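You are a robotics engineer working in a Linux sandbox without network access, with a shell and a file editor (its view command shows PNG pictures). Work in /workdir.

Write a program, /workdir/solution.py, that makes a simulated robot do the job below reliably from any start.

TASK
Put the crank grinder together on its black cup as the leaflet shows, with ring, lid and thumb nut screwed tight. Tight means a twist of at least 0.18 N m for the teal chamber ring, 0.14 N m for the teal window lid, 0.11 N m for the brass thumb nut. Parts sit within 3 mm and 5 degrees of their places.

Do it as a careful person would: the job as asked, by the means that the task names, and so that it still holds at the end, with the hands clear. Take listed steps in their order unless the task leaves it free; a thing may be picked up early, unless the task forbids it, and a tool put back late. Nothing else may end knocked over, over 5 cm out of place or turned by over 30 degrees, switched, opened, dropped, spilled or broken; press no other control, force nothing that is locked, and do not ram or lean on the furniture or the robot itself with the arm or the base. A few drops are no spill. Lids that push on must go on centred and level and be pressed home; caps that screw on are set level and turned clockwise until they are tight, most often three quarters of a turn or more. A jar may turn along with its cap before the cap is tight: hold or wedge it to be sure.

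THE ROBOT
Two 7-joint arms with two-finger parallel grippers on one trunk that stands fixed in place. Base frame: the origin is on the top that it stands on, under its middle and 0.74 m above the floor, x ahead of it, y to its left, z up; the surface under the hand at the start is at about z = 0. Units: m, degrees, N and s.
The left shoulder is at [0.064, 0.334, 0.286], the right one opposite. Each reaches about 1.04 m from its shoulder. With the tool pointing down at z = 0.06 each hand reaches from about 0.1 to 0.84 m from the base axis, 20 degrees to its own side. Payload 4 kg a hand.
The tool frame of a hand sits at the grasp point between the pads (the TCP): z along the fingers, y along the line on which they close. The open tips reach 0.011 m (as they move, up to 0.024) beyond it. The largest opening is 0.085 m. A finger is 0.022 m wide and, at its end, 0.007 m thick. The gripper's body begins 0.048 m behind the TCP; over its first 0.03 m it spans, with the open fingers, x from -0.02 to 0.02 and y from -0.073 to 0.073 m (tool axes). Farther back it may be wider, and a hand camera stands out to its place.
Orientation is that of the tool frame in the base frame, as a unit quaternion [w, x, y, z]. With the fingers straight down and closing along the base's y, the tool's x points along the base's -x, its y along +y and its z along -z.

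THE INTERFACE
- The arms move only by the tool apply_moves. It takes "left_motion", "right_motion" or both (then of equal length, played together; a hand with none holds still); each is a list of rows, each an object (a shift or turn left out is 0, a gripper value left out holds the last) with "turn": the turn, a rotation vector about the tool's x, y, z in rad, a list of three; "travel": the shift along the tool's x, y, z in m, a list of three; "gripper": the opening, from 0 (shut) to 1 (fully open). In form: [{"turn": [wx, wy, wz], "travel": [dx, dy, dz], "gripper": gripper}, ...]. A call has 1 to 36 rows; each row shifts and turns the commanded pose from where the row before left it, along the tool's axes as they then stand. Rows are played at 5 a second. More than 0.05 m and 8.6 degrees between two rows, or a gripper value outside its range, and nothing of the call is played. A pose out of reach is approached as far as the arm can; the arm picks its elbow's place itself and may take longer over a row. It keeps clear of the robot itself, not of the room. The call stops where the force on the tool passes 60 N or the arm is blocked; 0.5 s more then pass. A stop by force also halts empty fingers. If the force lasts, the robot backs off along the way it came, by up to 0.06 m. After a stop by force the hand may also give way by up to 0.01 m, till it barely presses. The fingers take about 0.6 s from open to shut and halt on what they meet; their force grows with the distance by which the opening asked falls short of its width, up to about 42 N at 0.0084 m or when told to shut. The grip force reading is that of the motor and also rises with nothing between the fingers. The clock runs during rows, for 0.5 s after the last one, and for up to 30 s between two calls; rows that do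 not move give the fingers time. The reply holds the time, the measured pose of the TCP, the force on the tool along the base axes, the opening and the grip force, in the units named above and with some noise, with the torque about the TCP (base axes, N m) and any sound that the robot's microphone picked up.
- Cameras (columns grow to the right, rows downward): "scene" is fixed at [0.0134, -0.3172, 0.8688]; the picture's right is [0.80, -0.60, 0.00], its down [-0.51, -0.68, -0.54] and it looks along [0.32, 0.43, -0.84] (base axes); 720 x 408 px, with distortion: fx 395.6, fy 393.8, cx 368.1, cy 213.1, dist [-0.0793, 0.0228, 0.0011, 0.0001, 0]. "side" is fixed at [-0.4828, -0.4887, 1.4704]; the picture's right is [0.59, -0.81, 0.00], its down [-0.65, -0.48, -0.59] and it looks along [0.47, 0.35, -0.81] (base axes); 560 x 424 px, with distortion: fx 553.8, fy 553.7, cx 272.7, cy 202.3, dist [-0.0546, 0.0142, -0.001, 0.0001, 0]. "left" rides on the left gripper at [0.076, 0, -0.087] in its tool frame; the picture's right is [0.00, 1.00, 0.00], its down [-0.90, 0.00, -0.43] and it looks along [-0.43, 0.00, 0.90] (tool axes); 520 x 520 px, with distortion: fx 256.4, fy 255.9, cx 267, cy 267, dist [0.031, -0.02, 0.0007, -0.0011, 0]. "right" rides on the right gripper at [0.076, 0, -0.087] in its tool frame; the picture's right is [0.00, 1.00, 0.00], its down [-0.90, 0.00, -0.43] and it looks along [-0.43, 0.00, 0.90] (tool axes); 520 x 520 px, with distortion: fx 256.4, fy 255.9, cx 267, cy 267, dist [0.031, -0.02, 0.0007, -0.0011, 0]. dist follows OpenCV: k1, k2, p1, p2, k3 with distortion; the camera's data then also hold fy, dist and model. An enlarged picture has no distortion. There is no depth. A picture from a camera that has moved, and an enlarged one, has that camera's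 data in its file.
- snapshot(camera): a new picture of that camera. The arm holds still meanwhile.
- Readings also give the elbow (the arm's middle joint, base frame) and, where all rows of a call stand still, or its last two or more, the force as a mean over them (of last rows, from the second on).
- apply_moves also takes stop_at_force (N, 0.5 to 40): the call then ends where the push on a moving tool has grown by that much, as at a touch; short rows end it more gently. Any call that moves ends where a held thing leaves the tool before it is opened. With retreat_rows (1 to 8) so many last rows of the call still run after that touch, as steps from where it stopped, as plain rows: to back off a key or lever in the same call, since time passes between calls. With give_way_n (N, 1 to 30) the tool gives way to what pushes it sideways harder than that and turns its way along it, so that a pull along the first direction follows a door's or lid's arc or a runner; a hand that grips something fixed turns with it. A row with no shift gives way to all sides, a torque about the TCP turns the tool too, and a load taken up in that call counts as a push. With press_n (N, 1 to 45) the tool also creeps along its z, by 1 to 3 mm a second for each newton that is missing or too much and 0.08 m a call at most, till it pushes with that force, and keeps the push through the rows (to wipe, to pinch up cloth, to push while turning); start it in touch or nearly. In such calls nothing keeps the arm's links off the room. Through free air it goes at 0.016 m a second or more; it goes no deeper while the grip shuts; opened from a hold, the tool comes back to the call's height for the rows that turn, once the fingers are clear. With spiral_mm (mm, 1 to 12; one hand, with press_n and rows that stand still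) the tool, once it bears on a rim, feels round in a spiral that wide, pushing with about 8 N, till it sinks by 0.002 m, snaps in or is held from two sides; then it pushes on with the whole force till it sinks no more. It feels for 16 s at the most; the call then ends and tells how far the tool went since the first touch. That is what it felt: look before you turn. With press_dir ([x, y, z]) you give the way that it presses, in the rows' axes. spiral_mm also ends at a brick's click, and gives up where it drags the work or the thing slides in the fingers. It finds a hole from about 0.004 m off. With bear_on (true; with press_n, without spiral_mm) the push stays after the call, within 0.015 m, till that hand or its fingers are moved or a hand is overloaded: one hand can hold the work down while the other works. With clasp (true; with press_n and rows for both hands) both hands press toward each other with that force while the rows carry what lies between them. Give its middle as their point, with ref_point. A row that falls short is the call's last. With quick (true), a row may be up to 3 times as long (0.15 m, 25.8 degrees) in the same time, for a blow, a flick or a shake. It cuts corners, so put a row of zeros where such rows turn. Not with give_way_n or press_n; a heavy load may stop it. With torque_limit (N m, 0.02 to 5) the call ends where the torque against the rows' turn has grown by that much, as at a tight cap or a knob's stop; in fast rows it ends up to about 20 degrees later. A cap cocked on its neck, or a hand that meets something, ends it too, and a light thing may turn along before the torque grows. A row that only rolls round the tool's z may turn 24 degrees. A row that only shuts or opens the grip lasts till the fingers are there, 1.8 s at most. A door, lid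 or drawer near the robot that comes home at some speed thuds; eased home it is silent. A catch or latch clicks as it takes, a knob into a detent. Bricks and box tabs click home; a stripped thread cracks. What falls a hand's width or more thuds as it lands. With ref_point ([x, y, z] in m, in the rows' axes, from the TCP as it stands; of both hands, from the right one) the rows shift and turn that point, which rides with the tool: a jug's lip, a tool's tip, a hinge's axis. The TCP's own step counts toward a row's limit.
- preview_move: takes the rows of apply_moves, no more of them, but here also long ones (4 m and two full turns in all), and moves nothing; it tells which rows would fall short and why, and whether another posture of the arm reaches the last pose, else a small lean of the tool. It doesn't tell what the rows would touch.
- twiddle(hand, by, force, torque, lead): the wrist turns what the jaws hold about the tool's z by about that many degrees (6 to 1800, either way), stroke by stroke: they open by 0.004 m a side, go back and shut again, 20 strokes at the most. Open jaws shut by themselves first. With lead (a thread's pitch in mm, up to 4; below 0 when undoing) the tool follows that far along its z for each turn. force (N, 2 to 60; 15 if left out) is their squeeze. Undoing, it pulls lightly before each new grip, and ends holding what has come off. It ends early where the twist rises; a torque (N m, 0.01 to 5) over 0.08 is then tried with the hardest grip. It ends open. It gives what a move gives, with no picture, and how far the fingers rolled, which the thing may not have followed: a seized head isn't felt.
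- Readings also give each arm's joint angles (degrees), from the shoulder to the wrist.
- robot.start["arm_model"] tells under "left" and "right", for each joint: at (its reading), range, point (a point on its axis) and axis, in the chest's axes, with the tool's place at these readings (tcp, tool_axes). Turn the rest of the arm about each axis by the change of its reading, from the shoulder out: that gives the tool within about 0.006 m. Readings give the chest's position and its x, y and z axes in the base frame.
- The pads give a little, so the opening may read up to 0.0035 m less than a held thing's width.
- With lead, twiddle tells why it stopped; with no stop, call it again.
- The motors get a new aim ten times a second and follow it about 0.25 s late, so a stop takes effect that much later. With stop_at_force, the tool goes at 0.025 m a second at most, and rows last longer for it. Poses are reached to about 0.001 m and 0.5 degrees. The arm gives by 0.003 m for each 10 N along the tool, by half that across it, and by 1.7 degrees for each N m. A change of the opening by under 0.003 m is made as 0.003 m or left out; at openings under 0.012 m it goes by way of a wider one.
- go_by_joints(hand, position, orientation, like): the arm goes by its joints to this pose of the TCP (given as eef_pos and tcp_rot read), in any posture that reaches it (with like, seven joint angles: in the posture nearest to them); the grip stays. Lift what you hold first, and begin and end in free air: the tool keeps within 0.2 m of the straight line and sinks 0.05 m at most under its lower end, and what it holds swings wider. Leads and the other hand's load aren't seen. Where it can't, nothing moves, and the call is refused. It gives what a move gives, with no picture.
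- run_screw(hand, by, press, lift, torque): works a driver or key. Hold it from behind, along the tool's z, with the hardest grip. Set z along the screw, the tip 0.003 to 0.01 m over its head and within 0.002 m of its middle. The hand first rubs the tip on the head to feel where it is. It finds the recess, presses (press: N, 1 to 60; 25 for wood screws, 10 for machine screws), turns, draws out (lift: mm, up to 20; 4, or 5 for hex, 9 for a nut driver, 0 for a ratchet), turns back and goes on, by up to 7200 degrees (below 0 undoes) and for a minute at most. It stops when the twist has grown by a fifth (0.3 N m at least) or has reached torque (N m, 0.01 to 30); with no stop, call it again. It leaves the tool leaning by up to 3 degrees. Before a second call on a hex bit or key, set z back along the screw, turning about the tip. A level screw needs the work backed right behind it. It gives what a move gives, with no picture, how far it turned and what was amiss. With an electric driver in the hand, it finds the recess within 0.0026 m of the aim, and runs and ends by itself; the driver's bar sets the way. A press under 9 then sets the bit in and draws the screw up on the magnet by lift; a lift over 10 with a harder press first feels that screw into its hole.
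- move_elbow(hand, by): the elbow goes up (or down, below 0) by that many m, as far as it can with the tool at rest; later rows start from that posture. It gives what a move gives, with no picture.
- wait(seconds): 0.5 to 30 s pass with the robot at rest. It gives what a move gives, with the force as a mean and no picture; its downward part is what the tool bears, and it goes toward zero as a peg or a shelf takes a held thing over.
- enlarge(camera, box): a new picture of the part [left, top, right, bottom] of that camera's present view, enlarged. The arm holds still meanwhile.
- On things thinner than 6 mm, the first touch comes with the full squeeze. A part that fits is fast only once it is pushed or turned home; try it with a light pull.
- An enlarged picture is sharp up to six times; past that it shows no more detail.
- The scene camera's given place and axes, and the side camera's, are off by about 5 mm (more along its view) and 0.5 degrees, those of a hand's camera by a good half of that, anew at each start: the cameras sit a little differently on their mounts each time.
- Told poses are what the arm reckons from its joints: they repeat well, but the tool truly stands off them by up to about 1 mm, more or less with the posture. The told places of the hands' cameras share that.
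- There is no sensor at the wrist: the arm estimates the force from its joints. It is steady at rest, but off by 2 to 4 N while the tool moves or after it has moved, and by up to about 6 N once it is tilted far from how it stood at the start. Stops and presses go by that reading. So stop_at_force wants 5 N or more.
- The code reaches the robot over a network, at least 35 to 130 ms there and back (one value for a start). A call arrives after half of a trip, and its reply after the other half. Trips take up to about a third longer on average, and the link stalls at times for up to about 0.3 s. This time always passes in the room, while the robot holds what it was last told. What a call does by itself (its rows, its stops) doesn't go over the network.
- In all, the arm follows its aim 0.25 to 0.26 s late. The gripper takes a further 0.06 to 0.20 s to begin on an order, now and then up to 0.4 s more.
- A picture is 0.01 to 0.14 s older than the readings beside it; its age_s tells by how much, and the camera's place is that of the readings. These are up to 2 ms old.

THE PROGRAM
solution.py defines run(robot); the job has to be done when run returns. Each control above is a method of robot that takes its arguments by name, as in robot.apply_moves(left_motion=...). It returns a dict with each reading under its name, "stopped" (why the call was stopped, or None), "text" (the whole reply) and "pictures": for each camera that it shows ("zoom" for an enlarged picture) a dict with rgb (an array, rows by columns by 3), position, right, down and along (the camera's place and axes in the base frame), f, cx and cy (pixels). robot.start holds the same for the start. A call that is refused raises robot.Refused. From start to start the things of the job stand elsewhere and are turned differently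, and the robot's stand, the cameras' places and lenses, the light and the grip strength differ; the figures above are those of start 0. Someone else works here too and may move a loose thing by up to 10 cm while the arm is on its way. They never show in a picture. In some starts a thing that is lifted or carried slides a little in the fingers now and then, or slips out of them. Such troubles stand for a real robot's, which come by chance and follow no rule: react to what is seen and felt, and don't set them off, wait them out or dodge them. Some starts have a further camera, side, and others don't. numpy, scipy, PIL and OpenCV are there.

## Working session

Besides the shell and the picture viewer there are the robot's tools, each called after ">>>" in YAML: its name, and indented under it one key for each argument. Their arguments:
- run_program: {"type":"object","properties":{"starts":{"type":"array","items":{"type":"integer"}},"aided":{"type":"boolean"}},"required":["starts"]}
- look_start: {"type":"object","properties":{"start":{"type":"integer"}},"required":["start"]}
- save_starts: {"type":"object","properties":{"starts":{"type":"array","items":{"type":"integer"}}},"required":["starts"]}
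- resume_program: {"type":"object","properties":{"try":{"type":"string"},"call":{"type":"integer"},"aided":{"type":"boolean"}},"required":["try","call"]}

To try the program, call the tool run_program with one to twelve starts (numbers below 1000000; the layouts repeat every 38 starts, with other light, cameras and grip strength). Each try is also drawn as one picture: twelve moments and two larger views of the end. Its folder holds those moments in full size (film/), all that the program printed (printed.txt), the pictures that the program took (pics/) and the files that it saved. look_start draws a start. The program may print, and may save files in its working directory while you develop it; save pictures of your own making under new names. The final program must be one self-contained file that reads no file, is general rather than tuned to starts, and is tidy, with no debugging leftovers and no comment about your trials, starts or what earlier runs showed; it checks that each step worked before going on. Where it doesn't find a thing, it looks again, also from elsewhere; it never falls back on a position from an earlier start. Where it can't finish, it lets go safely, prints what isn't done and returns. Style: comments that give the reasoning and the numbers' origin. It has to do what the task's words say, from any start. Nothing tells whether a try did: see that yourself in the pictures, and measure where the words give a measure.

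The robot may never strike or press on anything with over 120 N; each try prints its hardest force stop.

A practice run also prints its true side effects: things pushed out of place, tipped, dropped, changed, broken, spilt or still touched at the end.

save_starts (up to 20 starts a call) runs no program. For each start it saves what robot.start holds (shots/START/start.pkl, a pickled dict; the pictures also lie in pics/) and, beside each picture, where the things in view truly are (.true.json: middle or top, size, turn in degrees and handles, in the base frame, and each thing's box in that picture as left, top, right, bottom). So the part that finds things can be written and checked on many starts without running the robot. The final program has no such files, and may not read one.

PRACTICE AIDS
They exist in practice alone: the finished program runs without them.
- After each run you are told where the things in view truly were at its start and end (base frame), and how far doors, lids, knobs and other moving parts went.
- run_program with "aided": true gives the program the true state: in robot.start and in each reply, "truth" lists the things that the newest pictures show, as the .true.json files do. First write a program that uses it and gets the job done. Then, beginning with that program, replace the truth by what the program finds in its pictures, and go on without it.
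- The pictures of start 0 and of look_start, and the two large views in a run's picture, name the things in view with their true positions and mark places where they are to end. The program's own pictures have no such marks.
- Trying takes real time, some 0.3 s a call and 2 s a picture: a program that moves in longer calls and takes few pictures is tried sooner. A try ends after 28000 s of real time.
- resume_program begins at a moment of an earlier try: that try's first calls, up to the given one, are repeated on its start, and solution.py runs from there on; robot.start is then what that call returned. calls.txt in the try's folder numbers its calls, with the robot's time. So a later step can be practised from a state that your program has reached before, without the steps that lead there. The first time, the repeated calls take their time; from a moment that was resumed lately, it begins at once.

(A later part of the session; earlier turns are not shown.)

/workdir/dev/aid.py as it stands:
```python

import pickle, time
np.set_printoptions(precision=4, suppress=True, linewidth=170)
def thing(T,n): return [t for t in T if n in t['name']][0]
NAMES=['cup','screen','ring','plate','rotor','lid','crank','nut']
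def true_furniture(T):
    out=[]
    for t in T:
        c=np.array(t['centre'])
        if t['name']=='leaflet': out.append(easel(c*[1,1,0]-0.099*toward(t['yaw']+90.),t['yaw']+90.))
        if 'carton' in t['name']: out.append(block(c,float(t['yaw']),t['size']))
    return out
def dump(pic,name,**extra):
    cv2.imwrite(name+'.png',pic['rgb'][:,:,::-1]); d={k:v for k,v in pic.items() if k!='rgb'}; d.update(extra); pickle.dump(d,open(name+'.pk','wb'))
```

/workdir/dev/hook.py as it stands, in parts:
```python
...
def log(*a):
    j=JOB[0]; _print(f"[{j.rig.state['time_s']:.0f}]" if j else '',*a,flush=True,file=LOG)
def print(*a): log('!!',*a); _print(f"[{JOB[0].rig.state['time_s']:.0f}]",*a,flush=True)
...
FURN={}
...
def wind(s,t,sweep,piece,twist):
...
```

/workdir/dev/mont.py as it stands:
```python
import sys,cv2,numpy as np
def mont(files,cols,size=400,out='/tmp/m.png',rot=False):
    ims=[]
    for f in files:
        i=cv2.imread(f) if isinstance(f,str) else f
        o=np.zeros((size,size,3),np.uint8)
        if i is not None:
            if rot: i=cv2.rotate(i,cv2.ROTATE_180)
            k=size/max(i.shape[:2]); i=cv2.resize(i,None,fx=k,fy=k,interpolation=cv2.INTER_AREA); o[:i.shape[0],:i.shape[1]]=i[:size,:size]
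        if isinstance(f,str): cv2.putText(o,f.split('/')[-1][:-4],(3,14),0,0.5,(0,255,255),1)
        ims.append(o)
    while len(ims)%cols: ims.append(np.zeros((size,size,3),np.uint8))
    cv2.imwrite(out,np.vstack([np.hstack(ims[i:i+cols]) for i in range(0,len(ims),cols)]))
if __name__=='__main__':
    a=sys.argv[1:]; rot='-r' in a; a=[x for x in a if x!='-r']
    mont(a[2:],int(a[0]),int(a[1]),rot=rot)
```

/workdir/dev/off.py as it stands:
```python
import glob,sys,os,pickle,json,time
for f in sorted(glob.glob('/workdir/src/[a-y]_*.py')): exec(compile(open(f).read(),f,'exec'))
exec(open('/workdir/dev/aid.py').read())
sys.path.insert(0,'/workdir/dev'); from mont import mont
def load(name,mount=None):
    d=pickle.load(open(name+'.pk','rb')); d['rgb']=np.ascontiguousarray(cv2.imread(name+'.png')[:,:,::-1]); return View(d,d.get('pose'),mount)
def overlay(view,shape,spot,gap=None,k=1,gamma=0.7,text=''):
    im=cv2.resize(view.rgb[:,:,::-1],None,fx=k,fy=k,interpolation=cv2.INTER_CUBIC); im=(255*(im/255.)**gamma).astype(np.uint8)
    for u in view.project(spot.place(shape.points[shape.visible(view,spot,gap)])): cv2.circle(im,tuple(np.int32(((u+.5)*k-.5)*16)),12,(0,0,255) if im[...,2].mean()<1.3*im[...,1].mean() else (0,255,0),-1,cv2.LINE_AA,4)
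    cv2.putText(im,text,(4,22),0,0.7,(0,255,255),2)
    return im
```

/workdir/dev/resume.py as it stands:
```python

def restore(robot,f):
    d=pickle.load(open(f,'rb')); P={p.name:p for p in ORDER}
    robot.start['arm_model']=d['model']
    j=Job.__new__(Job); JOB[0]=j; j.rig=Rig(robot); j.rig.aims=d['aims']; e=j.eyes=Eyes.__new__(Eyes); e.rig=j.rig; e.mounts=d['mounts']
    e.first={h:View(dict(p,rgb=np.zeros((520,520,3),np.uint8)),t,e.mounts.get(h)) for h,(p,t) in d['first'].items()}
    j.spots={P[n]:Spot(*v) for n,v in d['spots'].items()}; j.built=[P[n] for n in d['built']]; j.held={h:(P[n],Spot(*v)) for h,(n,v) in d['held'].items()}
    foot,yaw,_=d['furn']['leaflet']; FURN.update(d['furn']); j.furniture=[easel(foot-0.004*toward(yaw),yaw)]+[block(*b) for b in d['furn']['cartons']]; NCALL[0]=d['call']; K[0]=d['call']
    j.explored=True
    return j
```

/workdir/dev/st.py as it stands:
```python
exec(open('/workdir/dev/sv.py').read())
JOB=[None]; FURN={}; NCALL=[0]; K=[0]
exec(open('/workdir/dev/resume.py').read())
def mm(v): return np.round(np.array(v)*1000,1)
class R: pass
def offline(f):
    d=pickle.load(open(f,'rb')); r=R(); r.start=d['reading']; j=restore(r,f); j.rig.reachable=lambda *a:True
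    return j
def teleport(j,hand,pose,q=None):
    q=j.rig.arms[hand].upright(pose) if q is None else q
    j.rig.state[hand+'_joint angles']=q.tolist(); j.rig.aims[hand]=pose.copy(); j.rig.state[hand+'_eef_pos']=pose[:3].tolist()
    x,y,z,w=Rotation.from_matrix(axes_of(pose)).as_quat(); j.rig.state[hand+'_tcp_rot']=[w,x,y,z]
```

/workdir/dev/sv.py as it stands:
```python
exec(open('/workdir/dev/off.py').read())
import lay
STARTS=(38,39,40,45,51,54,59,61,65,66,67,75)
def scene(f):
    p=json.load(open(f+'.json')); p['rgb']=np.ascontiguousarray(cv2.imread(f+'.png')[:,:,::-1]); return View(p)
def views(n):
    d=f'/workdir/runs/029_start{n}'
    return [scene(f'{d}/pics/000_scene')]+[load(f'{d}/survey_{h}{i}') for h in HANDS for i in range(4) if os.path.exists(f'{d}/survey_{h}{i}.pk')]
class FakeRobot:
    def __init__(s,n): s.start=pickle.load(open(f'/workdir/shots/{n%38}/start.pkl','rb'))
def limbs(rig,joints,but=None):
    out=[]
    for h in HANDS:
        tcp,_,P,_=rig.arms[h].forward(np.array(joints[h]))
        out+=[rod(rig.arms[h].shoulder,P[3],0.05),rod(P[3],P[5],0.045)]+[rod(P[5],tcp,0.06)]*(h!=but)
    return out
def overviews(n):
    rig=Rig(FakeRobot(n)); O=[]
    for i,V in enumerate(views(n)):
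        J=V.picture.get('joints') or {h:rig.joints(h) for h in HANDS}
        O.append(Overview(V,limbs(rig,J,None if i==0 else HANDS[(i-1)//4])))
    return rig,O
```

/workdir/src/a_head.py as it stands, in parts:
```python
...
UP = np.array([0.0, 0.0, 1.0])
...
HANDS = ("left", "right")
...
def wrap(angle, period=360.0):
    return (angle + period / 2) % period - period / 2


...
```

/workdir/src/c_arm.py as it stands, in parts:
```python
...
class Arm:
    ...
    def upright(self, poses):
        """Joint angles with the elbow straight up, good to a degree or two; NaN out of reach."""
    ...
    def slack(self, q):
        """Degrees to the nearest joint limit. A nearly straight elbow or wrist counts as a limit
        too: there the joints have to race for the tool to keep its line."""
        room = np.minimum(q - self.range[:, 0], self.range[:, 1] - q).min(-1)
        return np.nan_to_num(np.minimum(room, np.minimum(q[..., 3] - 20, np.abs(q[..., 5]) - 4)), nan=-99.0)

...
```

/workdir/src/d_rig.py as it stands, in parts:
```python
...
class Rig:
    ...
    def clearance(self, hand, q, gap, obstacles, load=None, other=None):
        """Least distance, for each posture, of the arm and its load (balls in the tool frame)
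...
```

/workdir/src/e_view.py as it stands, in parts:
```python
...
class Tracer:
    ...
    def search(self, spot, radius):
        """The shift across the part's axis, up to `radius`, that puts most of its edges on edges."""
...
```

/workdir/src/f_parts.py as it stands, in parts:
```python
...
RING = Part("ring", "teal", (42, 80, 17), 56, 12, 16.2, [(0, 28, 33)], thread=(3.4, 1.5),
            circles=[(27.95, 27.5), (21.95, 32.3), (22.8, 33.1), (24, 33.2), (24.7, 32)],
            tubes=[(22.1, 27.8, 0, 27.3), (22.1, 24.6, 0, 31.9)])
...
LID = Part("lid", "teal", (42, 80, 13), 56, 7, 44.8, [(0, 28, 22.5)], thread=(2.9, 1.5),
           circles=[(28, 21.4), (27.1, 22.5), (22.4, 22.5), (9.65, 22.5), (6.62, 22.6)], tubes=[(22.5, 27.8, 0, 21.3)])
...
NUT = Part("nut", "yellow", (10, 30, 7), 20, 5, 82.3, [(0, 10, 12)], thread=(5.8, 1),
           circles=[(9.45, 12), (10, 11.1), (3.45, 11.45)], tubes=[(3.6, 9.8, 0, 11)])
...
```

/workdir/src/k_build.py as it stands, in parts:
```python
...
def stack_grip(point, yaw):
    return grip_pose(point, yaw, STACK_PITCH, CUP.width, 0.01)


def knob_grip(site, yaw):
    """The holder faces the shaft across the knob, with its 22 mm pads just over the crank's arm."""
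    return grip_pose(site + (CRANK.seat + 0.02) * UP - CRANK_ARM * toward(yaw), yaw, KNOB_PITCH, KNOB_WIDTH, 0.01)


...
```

```bash
cd /workdir && cat > /tmp/t2.py <<'E'
exec(open('/workdir/dev/st.py').read())
for f,part in (('034_start21/state_242_tighten_ring.pk',RING),('034_start2/state_483_tighten_lid.pk',LID),('034_start2/state_752_tighten_nut.pk',NUT)):
    j=offline('/workdir/runs/'+f); print(f,FURN['leaflet'][:2])
    if part is RING: print(j.rig.arms['left'].range.T, j.rig.arms['left'].lengths)
    for h in HANDS:
        arm=j.rig.arms[h]; s=''
        for yaw in range(0,360,15):
            g=knob_grip(j.site,float(yaw)) if part is NUT else stack_grip(j.site+0.06*UP,float(yaw))
            q=arm.upright(g); q2=wrap(q*[1,1,1,1,1,-1,1]+[0,0,0,0,180,0,180])
            c=j.rig.clearance(h,q[None],.085,j.furniture,other=False)[0]*1000
            if max(arm.slack(q),arm.slack(q2))>0 and c>-10: s+=f' {yaw}:{arm.slack(q):.0f}/{arm.slack(q2):.0f}/c{c:.0f}'
        print(' ',h,s)
E
python3 /tmp/t2.py
```

```text
034_start21/state_242_tighten_ring.pk (array([ 0.428, -0.018,  0.   ]), np.float64(-1.0))
[[-175. -126. -175.    2. -175. -117. -175.]
 [ 175.  126.  175.  145.  175.  117.  175.]] [0.4208 0.3144 0.3095]
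  left  0:10/20/c-1 60:5/17/c12 75:5/10/c18 90:3/5/c24 105:-1/2/c24 135:-0/2/c11 210:-2/34/c-0 225:0/29/c24 240:13/18/c10 345:9/9/c12
  right  105:10/10/c24 120:9/23/c24 135:-3/36/c10
034_start2/state_483_tighten_lid.pk (array([0.458, 0.05 , 0.   ]), np.float64(-3.25))
  left  30:16/20/c-8 225:2/34/c-1 240:1/29/c24 255:16/16/c24 270:4/4/c24
  right  90:2/2/c24 105:14/14/c24 120:4/26/c24 135:-2/35/c24 285:6/6/c24 300:10/14/c15 315:7/23/c22
034_start2/state_752_tighten_nut.pk (array([0.458, 0.05 , 0.   ]), np.float64(-3.25))
  left  240:-3/32/c38 255:16/16/c49 270:2/2/c49
  right  15:8/8/c17 90:5/5/c-6 105:12/18/c-0 120:-3/31/c49 135:3/25/c49 150:9/15/c-8 315:10/13/c5
```

```bash
cd /workdir && tail -12 runs/034_start2/log.txt | cut -c1-150; for n in 13 16 29 2; do echo == $n; grep -A3 "  wind" runs/034_start$n/log.txt | grep -v "^--" | grep -v "fit \|gaps\|top h" | sed 's/(0[^)]*)//g; s/z0\.[0-9]*//g' | cut -c1-170; done
```

```text
[1448] ## recover ['nut'] call 881
[1448] # let_go []
[1462] # locate ['lid']
[1466]   go left [ 0.254 -0.058  0.299  0.229  0.    -0.   ] q [ 30  26 -51  85  20  79 -82]
[1471]   go left [   0.253   -0.058    0.158 -140.23     0.108    0.039] q [ 21  53 -78 100  54  75  28]
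[1471]  fit v134_lid l su 0.68 at [254.2 -57.6  44.5] tilt 0.0 true-err [ 1.2 -0.6 -0.5] t0
[1471] ## run_down ['nut'] call 894
[1475]  fit v135_nut l su 0.64 at [253.  -55.4  84.8] tilt 0.0 true-err [1.  1.6 2.8] t0
[1475] !! At the nut: the nut is not seen on the stack.
[1475] # let_go []
[1489] !! Not done: nut.
[1489] !! END calls 904 real 1951 cpu 63
== 13
[387]   wind 0.26 0.13 0.17 0.32 0.41 0.53 0.35 0.43 0.53 
   holder 0.33 0.28 0.17 0.35 0.50 0.62 0.25 0.38 0.49 
[387]   truth cupy56t1 ringy-35t1 lidy105t0
[628]   wind 0.23 0.24 0.21 0.20 0.25 0.36 0.25 0.14 0.20 0.61 0.81 
   holder 0.20 0.21 0.24 0.25 0.23 0.26 0.18 -0.10 -0.09 0.40 0.44 
[628]   truth cupy4t0 ringy-86t0 lidy30t0
[959]   wind 0.03 0.07 0.07 0.06 0.08 0.11 0.13 0.15 0.18  
[959]   truth nuty45t1 cranky-179t1 rotory6t1
[976]   wind 0.07 0.08 0.13 0.13 0.14 0.16 0.20 0.21 0.21  
[976]   truth nuty16t1 cranky176t1 rotory0t1
[994]   wind 0.07 0.12 0.12 0.18 0.19 0.16 0.13 0.09 0.13  
[994]   truth nuty11t0 cranky175t0 rotory-2t0
[1010]   wind 0.10 0.08 0.08 0.14 0.18 0.21 0.18 0.15 0.04  
[1010]   truth nuty9t0 cranky176t0 rotory-2t0
[1026]   wind 0.04 0.04 0.01 0.06 0.10 0.16 0.15 0.10 0.04  
[1026]   truth nuty8t0 cranky177t0 rotory-1t0
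== 16
[524]   wind 0.00 0.12 0.23 0.27 0.43 0.41 0.50 0.48 
   holder 0.03 0.20 0.30 0.24 0.31 0.35 0.44 0.37 
[524]   truth cupy123t0 ringy15t0 lidy-174t0
[825]   wind 0.28 0.26 0.24 0.38 0.54 0.80 
   holder 0.17 0.19 0.18 0.38 0.47 0.64 
[825]   truth cupy-118t0 ringy134t0 lidy-131t0
[1470]   wind 0.00 0.03 0.06 0.10 0.14 0.14 0.18 0.19 0.24  
[1470]   truth nuty94t0 cranky170t0 rotory-5t0
== 29
[489]   wind 0.17 0.27 0.49 0.59 0.68 
   holder 0.15 0.35 0.49 0.66 0.65 
[489]   truth cupy-39t0 ringy2t0 lidy5t0
[727]   wind 0.19 0.21 0.20 0.18 0.18 0.17 0.17 0.48 0.46 0.43 0.31 0.26 0.16 0.10 0.44 0.53 0.52 0.44 0.46 
   holder 0.15 0.17 0.19 0.18 0.21 0.20 0.21 0.52 0.41 0.40 0.30 0.24 0.07 0.03 0.46 0.54 0.39 0.41 0.42 
[727]   truth cupy-100t0 ringy-59t0 lidy-152t0
[1142]   wind -0.00 0.06 0.12 0.16 0.16 0.17 0.16 0.09 0.05  
[1142]   truth nuty147t0 cranky-153t0 rotory-58t0
[1158]   wind 0.07 0.09 0.11 0.14 0.14 0.06 0.11 0.15 0.16  
[1158]   truth nuty121t0 cranky-157t0 rotory-63t0
[1174]   wind 0.07 0.06 0.11 0.15 0.19 0.19 0.21 0.22  
[1174]   truth nuty100t0 cranky-163t0 rotory-70t0
== 2
[641]   wind 0.25 0.26 0.26 0.20 0.30 0.34 0.46 0.46 0.47 0.46 
   holder 0.22 0.29 0.27 0.25 0.48 0.55 0.60 0.64 0.70 0.65 
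[641]   truth cupy-118t0 ringy-153t0 lidy167t0
[946]   wind 0.10 -0.19 -0.21 -0.01 0.12 0.02 0.16 0.21 -0.21 -0.04 0.34 0.26 0.06 0.12 0.15 -0.05 0.27 0.42 0.30 0.30 0.23 0.08 0.15 0.37 0.49 0.34 0.29 0.16 0.26 0.27 0
   holder 0.26 0.14 0.21 0.36 0.37 0.41 0.40 0.40 0.07 -0.02 0.43 0.41 0.23 0.18 0.13 0.11 0.26 0.39 0.38 0.36 0.28 0.25 0.24 0.44 0.54 0.48 0.39 0.27 0.28 0.29 0.23 0.17
[946]   truth cupy-105t0 ringy-132t0 lidy19t0
[956]   wind 0.02 0.29 0.61 0.66 
   holder 0.03 0.18 0.45 0.56 
[956]   truth cupy-106t0 ringy-133t0 lidy18t0
```

```bash
cd /workdir && cat > dev/winds.py <<'E'
import re,sys,glob
for d in sys.argv[1:]:
    L=open(d+'/log.txt').read().split('\n'); last=None; g=''
    for i,l in enumerate(L):
        m=re.search(r' N ([\d.]+) True',l)
        if m: g=m.group(1)
        if '  truth' in l:
            y=[int(v) for v in re.findall(r'\)y(-?\d+)',l)]; w=lambda a:(a+180)%360-180
            if last and wind:
                nut='nut' in l; a,b=last,y
                print(d[5:],'N',g,('nut d(nut-rotor) %d crank-rotor %d->%d'%(w(b[0]-b[2]-a[0]+a[2]),(a[1]-a[2]+45)%90-45,(b[1]-b[2]+45)%90-45) if nut else 'd(ring-cup) %d d(lid-ring) %d dcup %d'%(w(b[1]-b[0]-a[1]+a[0]),w(b[2]-b[1]-a[2]+a[1]),w(b[0]-a[0]))),'|',wind[:130]); wind=None
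            last=y; wind=None
        if '  wind' in l: wind=l.split('wind')[1].replace('0.','.')
E
python3 dev/winds.py runs/034_start{13,16,29,2,39,65}; python3 dev/mont.py 3 400 runs/034_start2/v13[35]_nut.png runs/034_start2/v13[0-2]_nut.png 2>/dev/null; ls runs/034_start2/v13*png
```

```text
034_start13 N 29.7 d(ring-cup) -5 d(lid-ring) 12 dcup -7 |  .26 .13 .17 .32 .41 .53 .35 .43 .53 
034_start13 N 30.0 d(ring-cup) 1 d(lid-ring) -12 dcup -2 |  .23 .24 .21 .20 .25 .36 .25 .14 .20 .61 .81 
034_start13 N 30.1 nut d(nut-rotor) -19 crank-rotor -5->-5 |  .03 .07 .07 .06 .08 .11 .13 .15 .18  
034_start13 N 29.7 nut d(nut-rotor) -23 crank-rotor -4->-4 |  .07 .08 .13 .13 .14 .16 .20 .21 .21  
034_start13 N 29.9 nut d(nut-rotor) -2 crank-rotor -4->-3 |  .07 .12 .12 .18 .19 .16 .13 .09 .13  
034_start13 N 29.9 nut d(nut-rotor) -2 crank-rotor -3->-2 |  .10 .08 .08 .14 .18 .21 .18 .15 .04  
034_start13 N 29.4 nut d(nut-rotor) -1 crank-rotor -3->-2 |  .04 .04 .01 .06 .10 .16 .15 .10 .04  
034_start16 N 42.5 d(ring-cup) -12 d(lid-ring) 13 dcup -1 |  .00 .12 .23 .27 .43 .41 .50 .48 
034_start16 N 42.9 d(ring-cup) 0 d(lid-ring) -5 dcup -5 |  .28 .26 .24 .38 .54 .80 
034_start16 N 42.8 nut d(nut-rotor) -25 crank-rotor -6->-5 |  .00 .03 .06 .10 .14 .14 .18 .19 .24  
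034_start29 N 28.0 d(ring-cup) -8 d(lid-ring) 10 dcup -2 |  .17 .27 .49 .59 .68 
034_start29 N 27.9 d(ring-cup) -1 d(lid-ring) -13 dcup -8 |  .19 .21 .20 .18 .18 .17 .17 .48 .46 .43 .31 .26 .16 .10 .44 .53 .52 .44 .46 
034_start29 N 28.2 nut d(nut-rotor) -11 crank-rotor -5->-5 |  -.00 .06 .12 .16 .16 .17 .16 .09 .05  
034_start29 N 27.8 nut d(nut-rotor) -21 crank-rotor -4->-4 |  .07 .09 .11 .14 .14 .06 .11 .15 .16  
034_start29 N 28.0 nut d(nut-rotor) -14 crank-rotor -4->-3 |  .07 .06 .11 .15 .19 .19 .21 .22  
034_start2 N 21.7 d(ring-cup) -8 d(lid-ring) 12 dcup -4 |  .25 .26 .26 .20 .30 .34 .46 .46 .47 .46 
034_start2 N 21.5 d(ring-cup) 0 d(lid-ring) -20 dcup -16 |  .10 -.19 -.21 -.01 .12 .02 .16 .21 -.21 -.04 .34 .26 .06 .12 .15 -.05 .27 .42 .30 .30 .23 .08 .15 .37 .49 .34 .29 .16 .26 .27 .21
034_start2 N 21.5 d(ring-cup) 0 d(lid-ring) 0 dcup -2 |  .02 .29 .61 .66 
034_start39 N 21.7 d(ring-cup) -4 d(lid-ring) 10 dcup -6 |  .30 .51 .38 .41 .50 .49 
034_start65 N 43.8 d(ring-cup) -11 d(lid-ring) 12 dcup -1 |  .01 .32 .13 .25 .22 .72 
runs/034_start2/v130_wide.png
runs/034_start2/v131_lid.png
runs/034_start2/v132_nut.png
runs/034_start2/v133_wide.png
runs/034_start2/v134_lid.png
runs/034_start2/v135_nut.png
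```

```bash
cd /workdir && sed -n 5,30p dev/off.py; python3 dev/mont.py 4 340 runs/034_start2/v13[25]_nut.png runs/034_start2/v12[0-9]_nut.png; grep -h "_nut " runs/034_start{2,13,16,29}/log.txt | awk '{print $6}' | sort -n | tr '\n' ' '
```

```text
def load(name,mount=None):
    d=pickle.load(open(name+'.pk','rb')); d['rgb']=np.ascontiguousarray(cv2.imread(name+'.png')[:,:,::-1]); return View(d,d.get('pose'),mount)
def overlay(view,shape,spot,gap=None,k=1,gamma=0.7,text=''):
    im=cv2.resize(view.rgb[:,:,::-1],None,fx=k,fy=k,interpolation=cv2.INTER_CUBIC); im=(255*(im/255.)**gamma).astype(np.uint8)
    for u in view.project(spot.place(shape.points[shape.visible(view,spot,gap)])): cv2.circle(im,tuple(np.int32(((u+.5)*k-.5)*16)),12,(0,0,255) if im[...,2].mean()<1.3*im[...,1].mean() else (0,255,0),-1,cv2.LINE_AA,4)
    cv2.putText(im,text,(4,22),0,0.7,(0,255,255),2)
    return im
0.00 0.05 0.22 0.28 0.33 0.64 0.64 0.66 0.74 0.76 0.76 0.76 0.77 0.78 0.79 0.79 0.80 0.80 0.82 0.82 0.83 0.84 0.84 0.84 0.85 0.85 0.85 0.86 0.86 0.86 0.86 0.86 0.86 0.86 0.87 0.87 0.87 0.88 0.88 0.88 0.88 0.88 0.88 0.89 0.89 0.89 0.89 0.89 0.89 0.90 0.90 0.90 0.90 0.90 0.90 0.90 0.90 0.91 0.91 0.91 0.91 0.91 0.91 0.91 0.92 0.92 0.92 0.92 0.92 0.93 0.93 0.93 0.93 0.93 0.93 0.93 0.94 0.94 0.95 0.95 0.95 0.96 0.97 535 686 752 781 791 811 862 
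```

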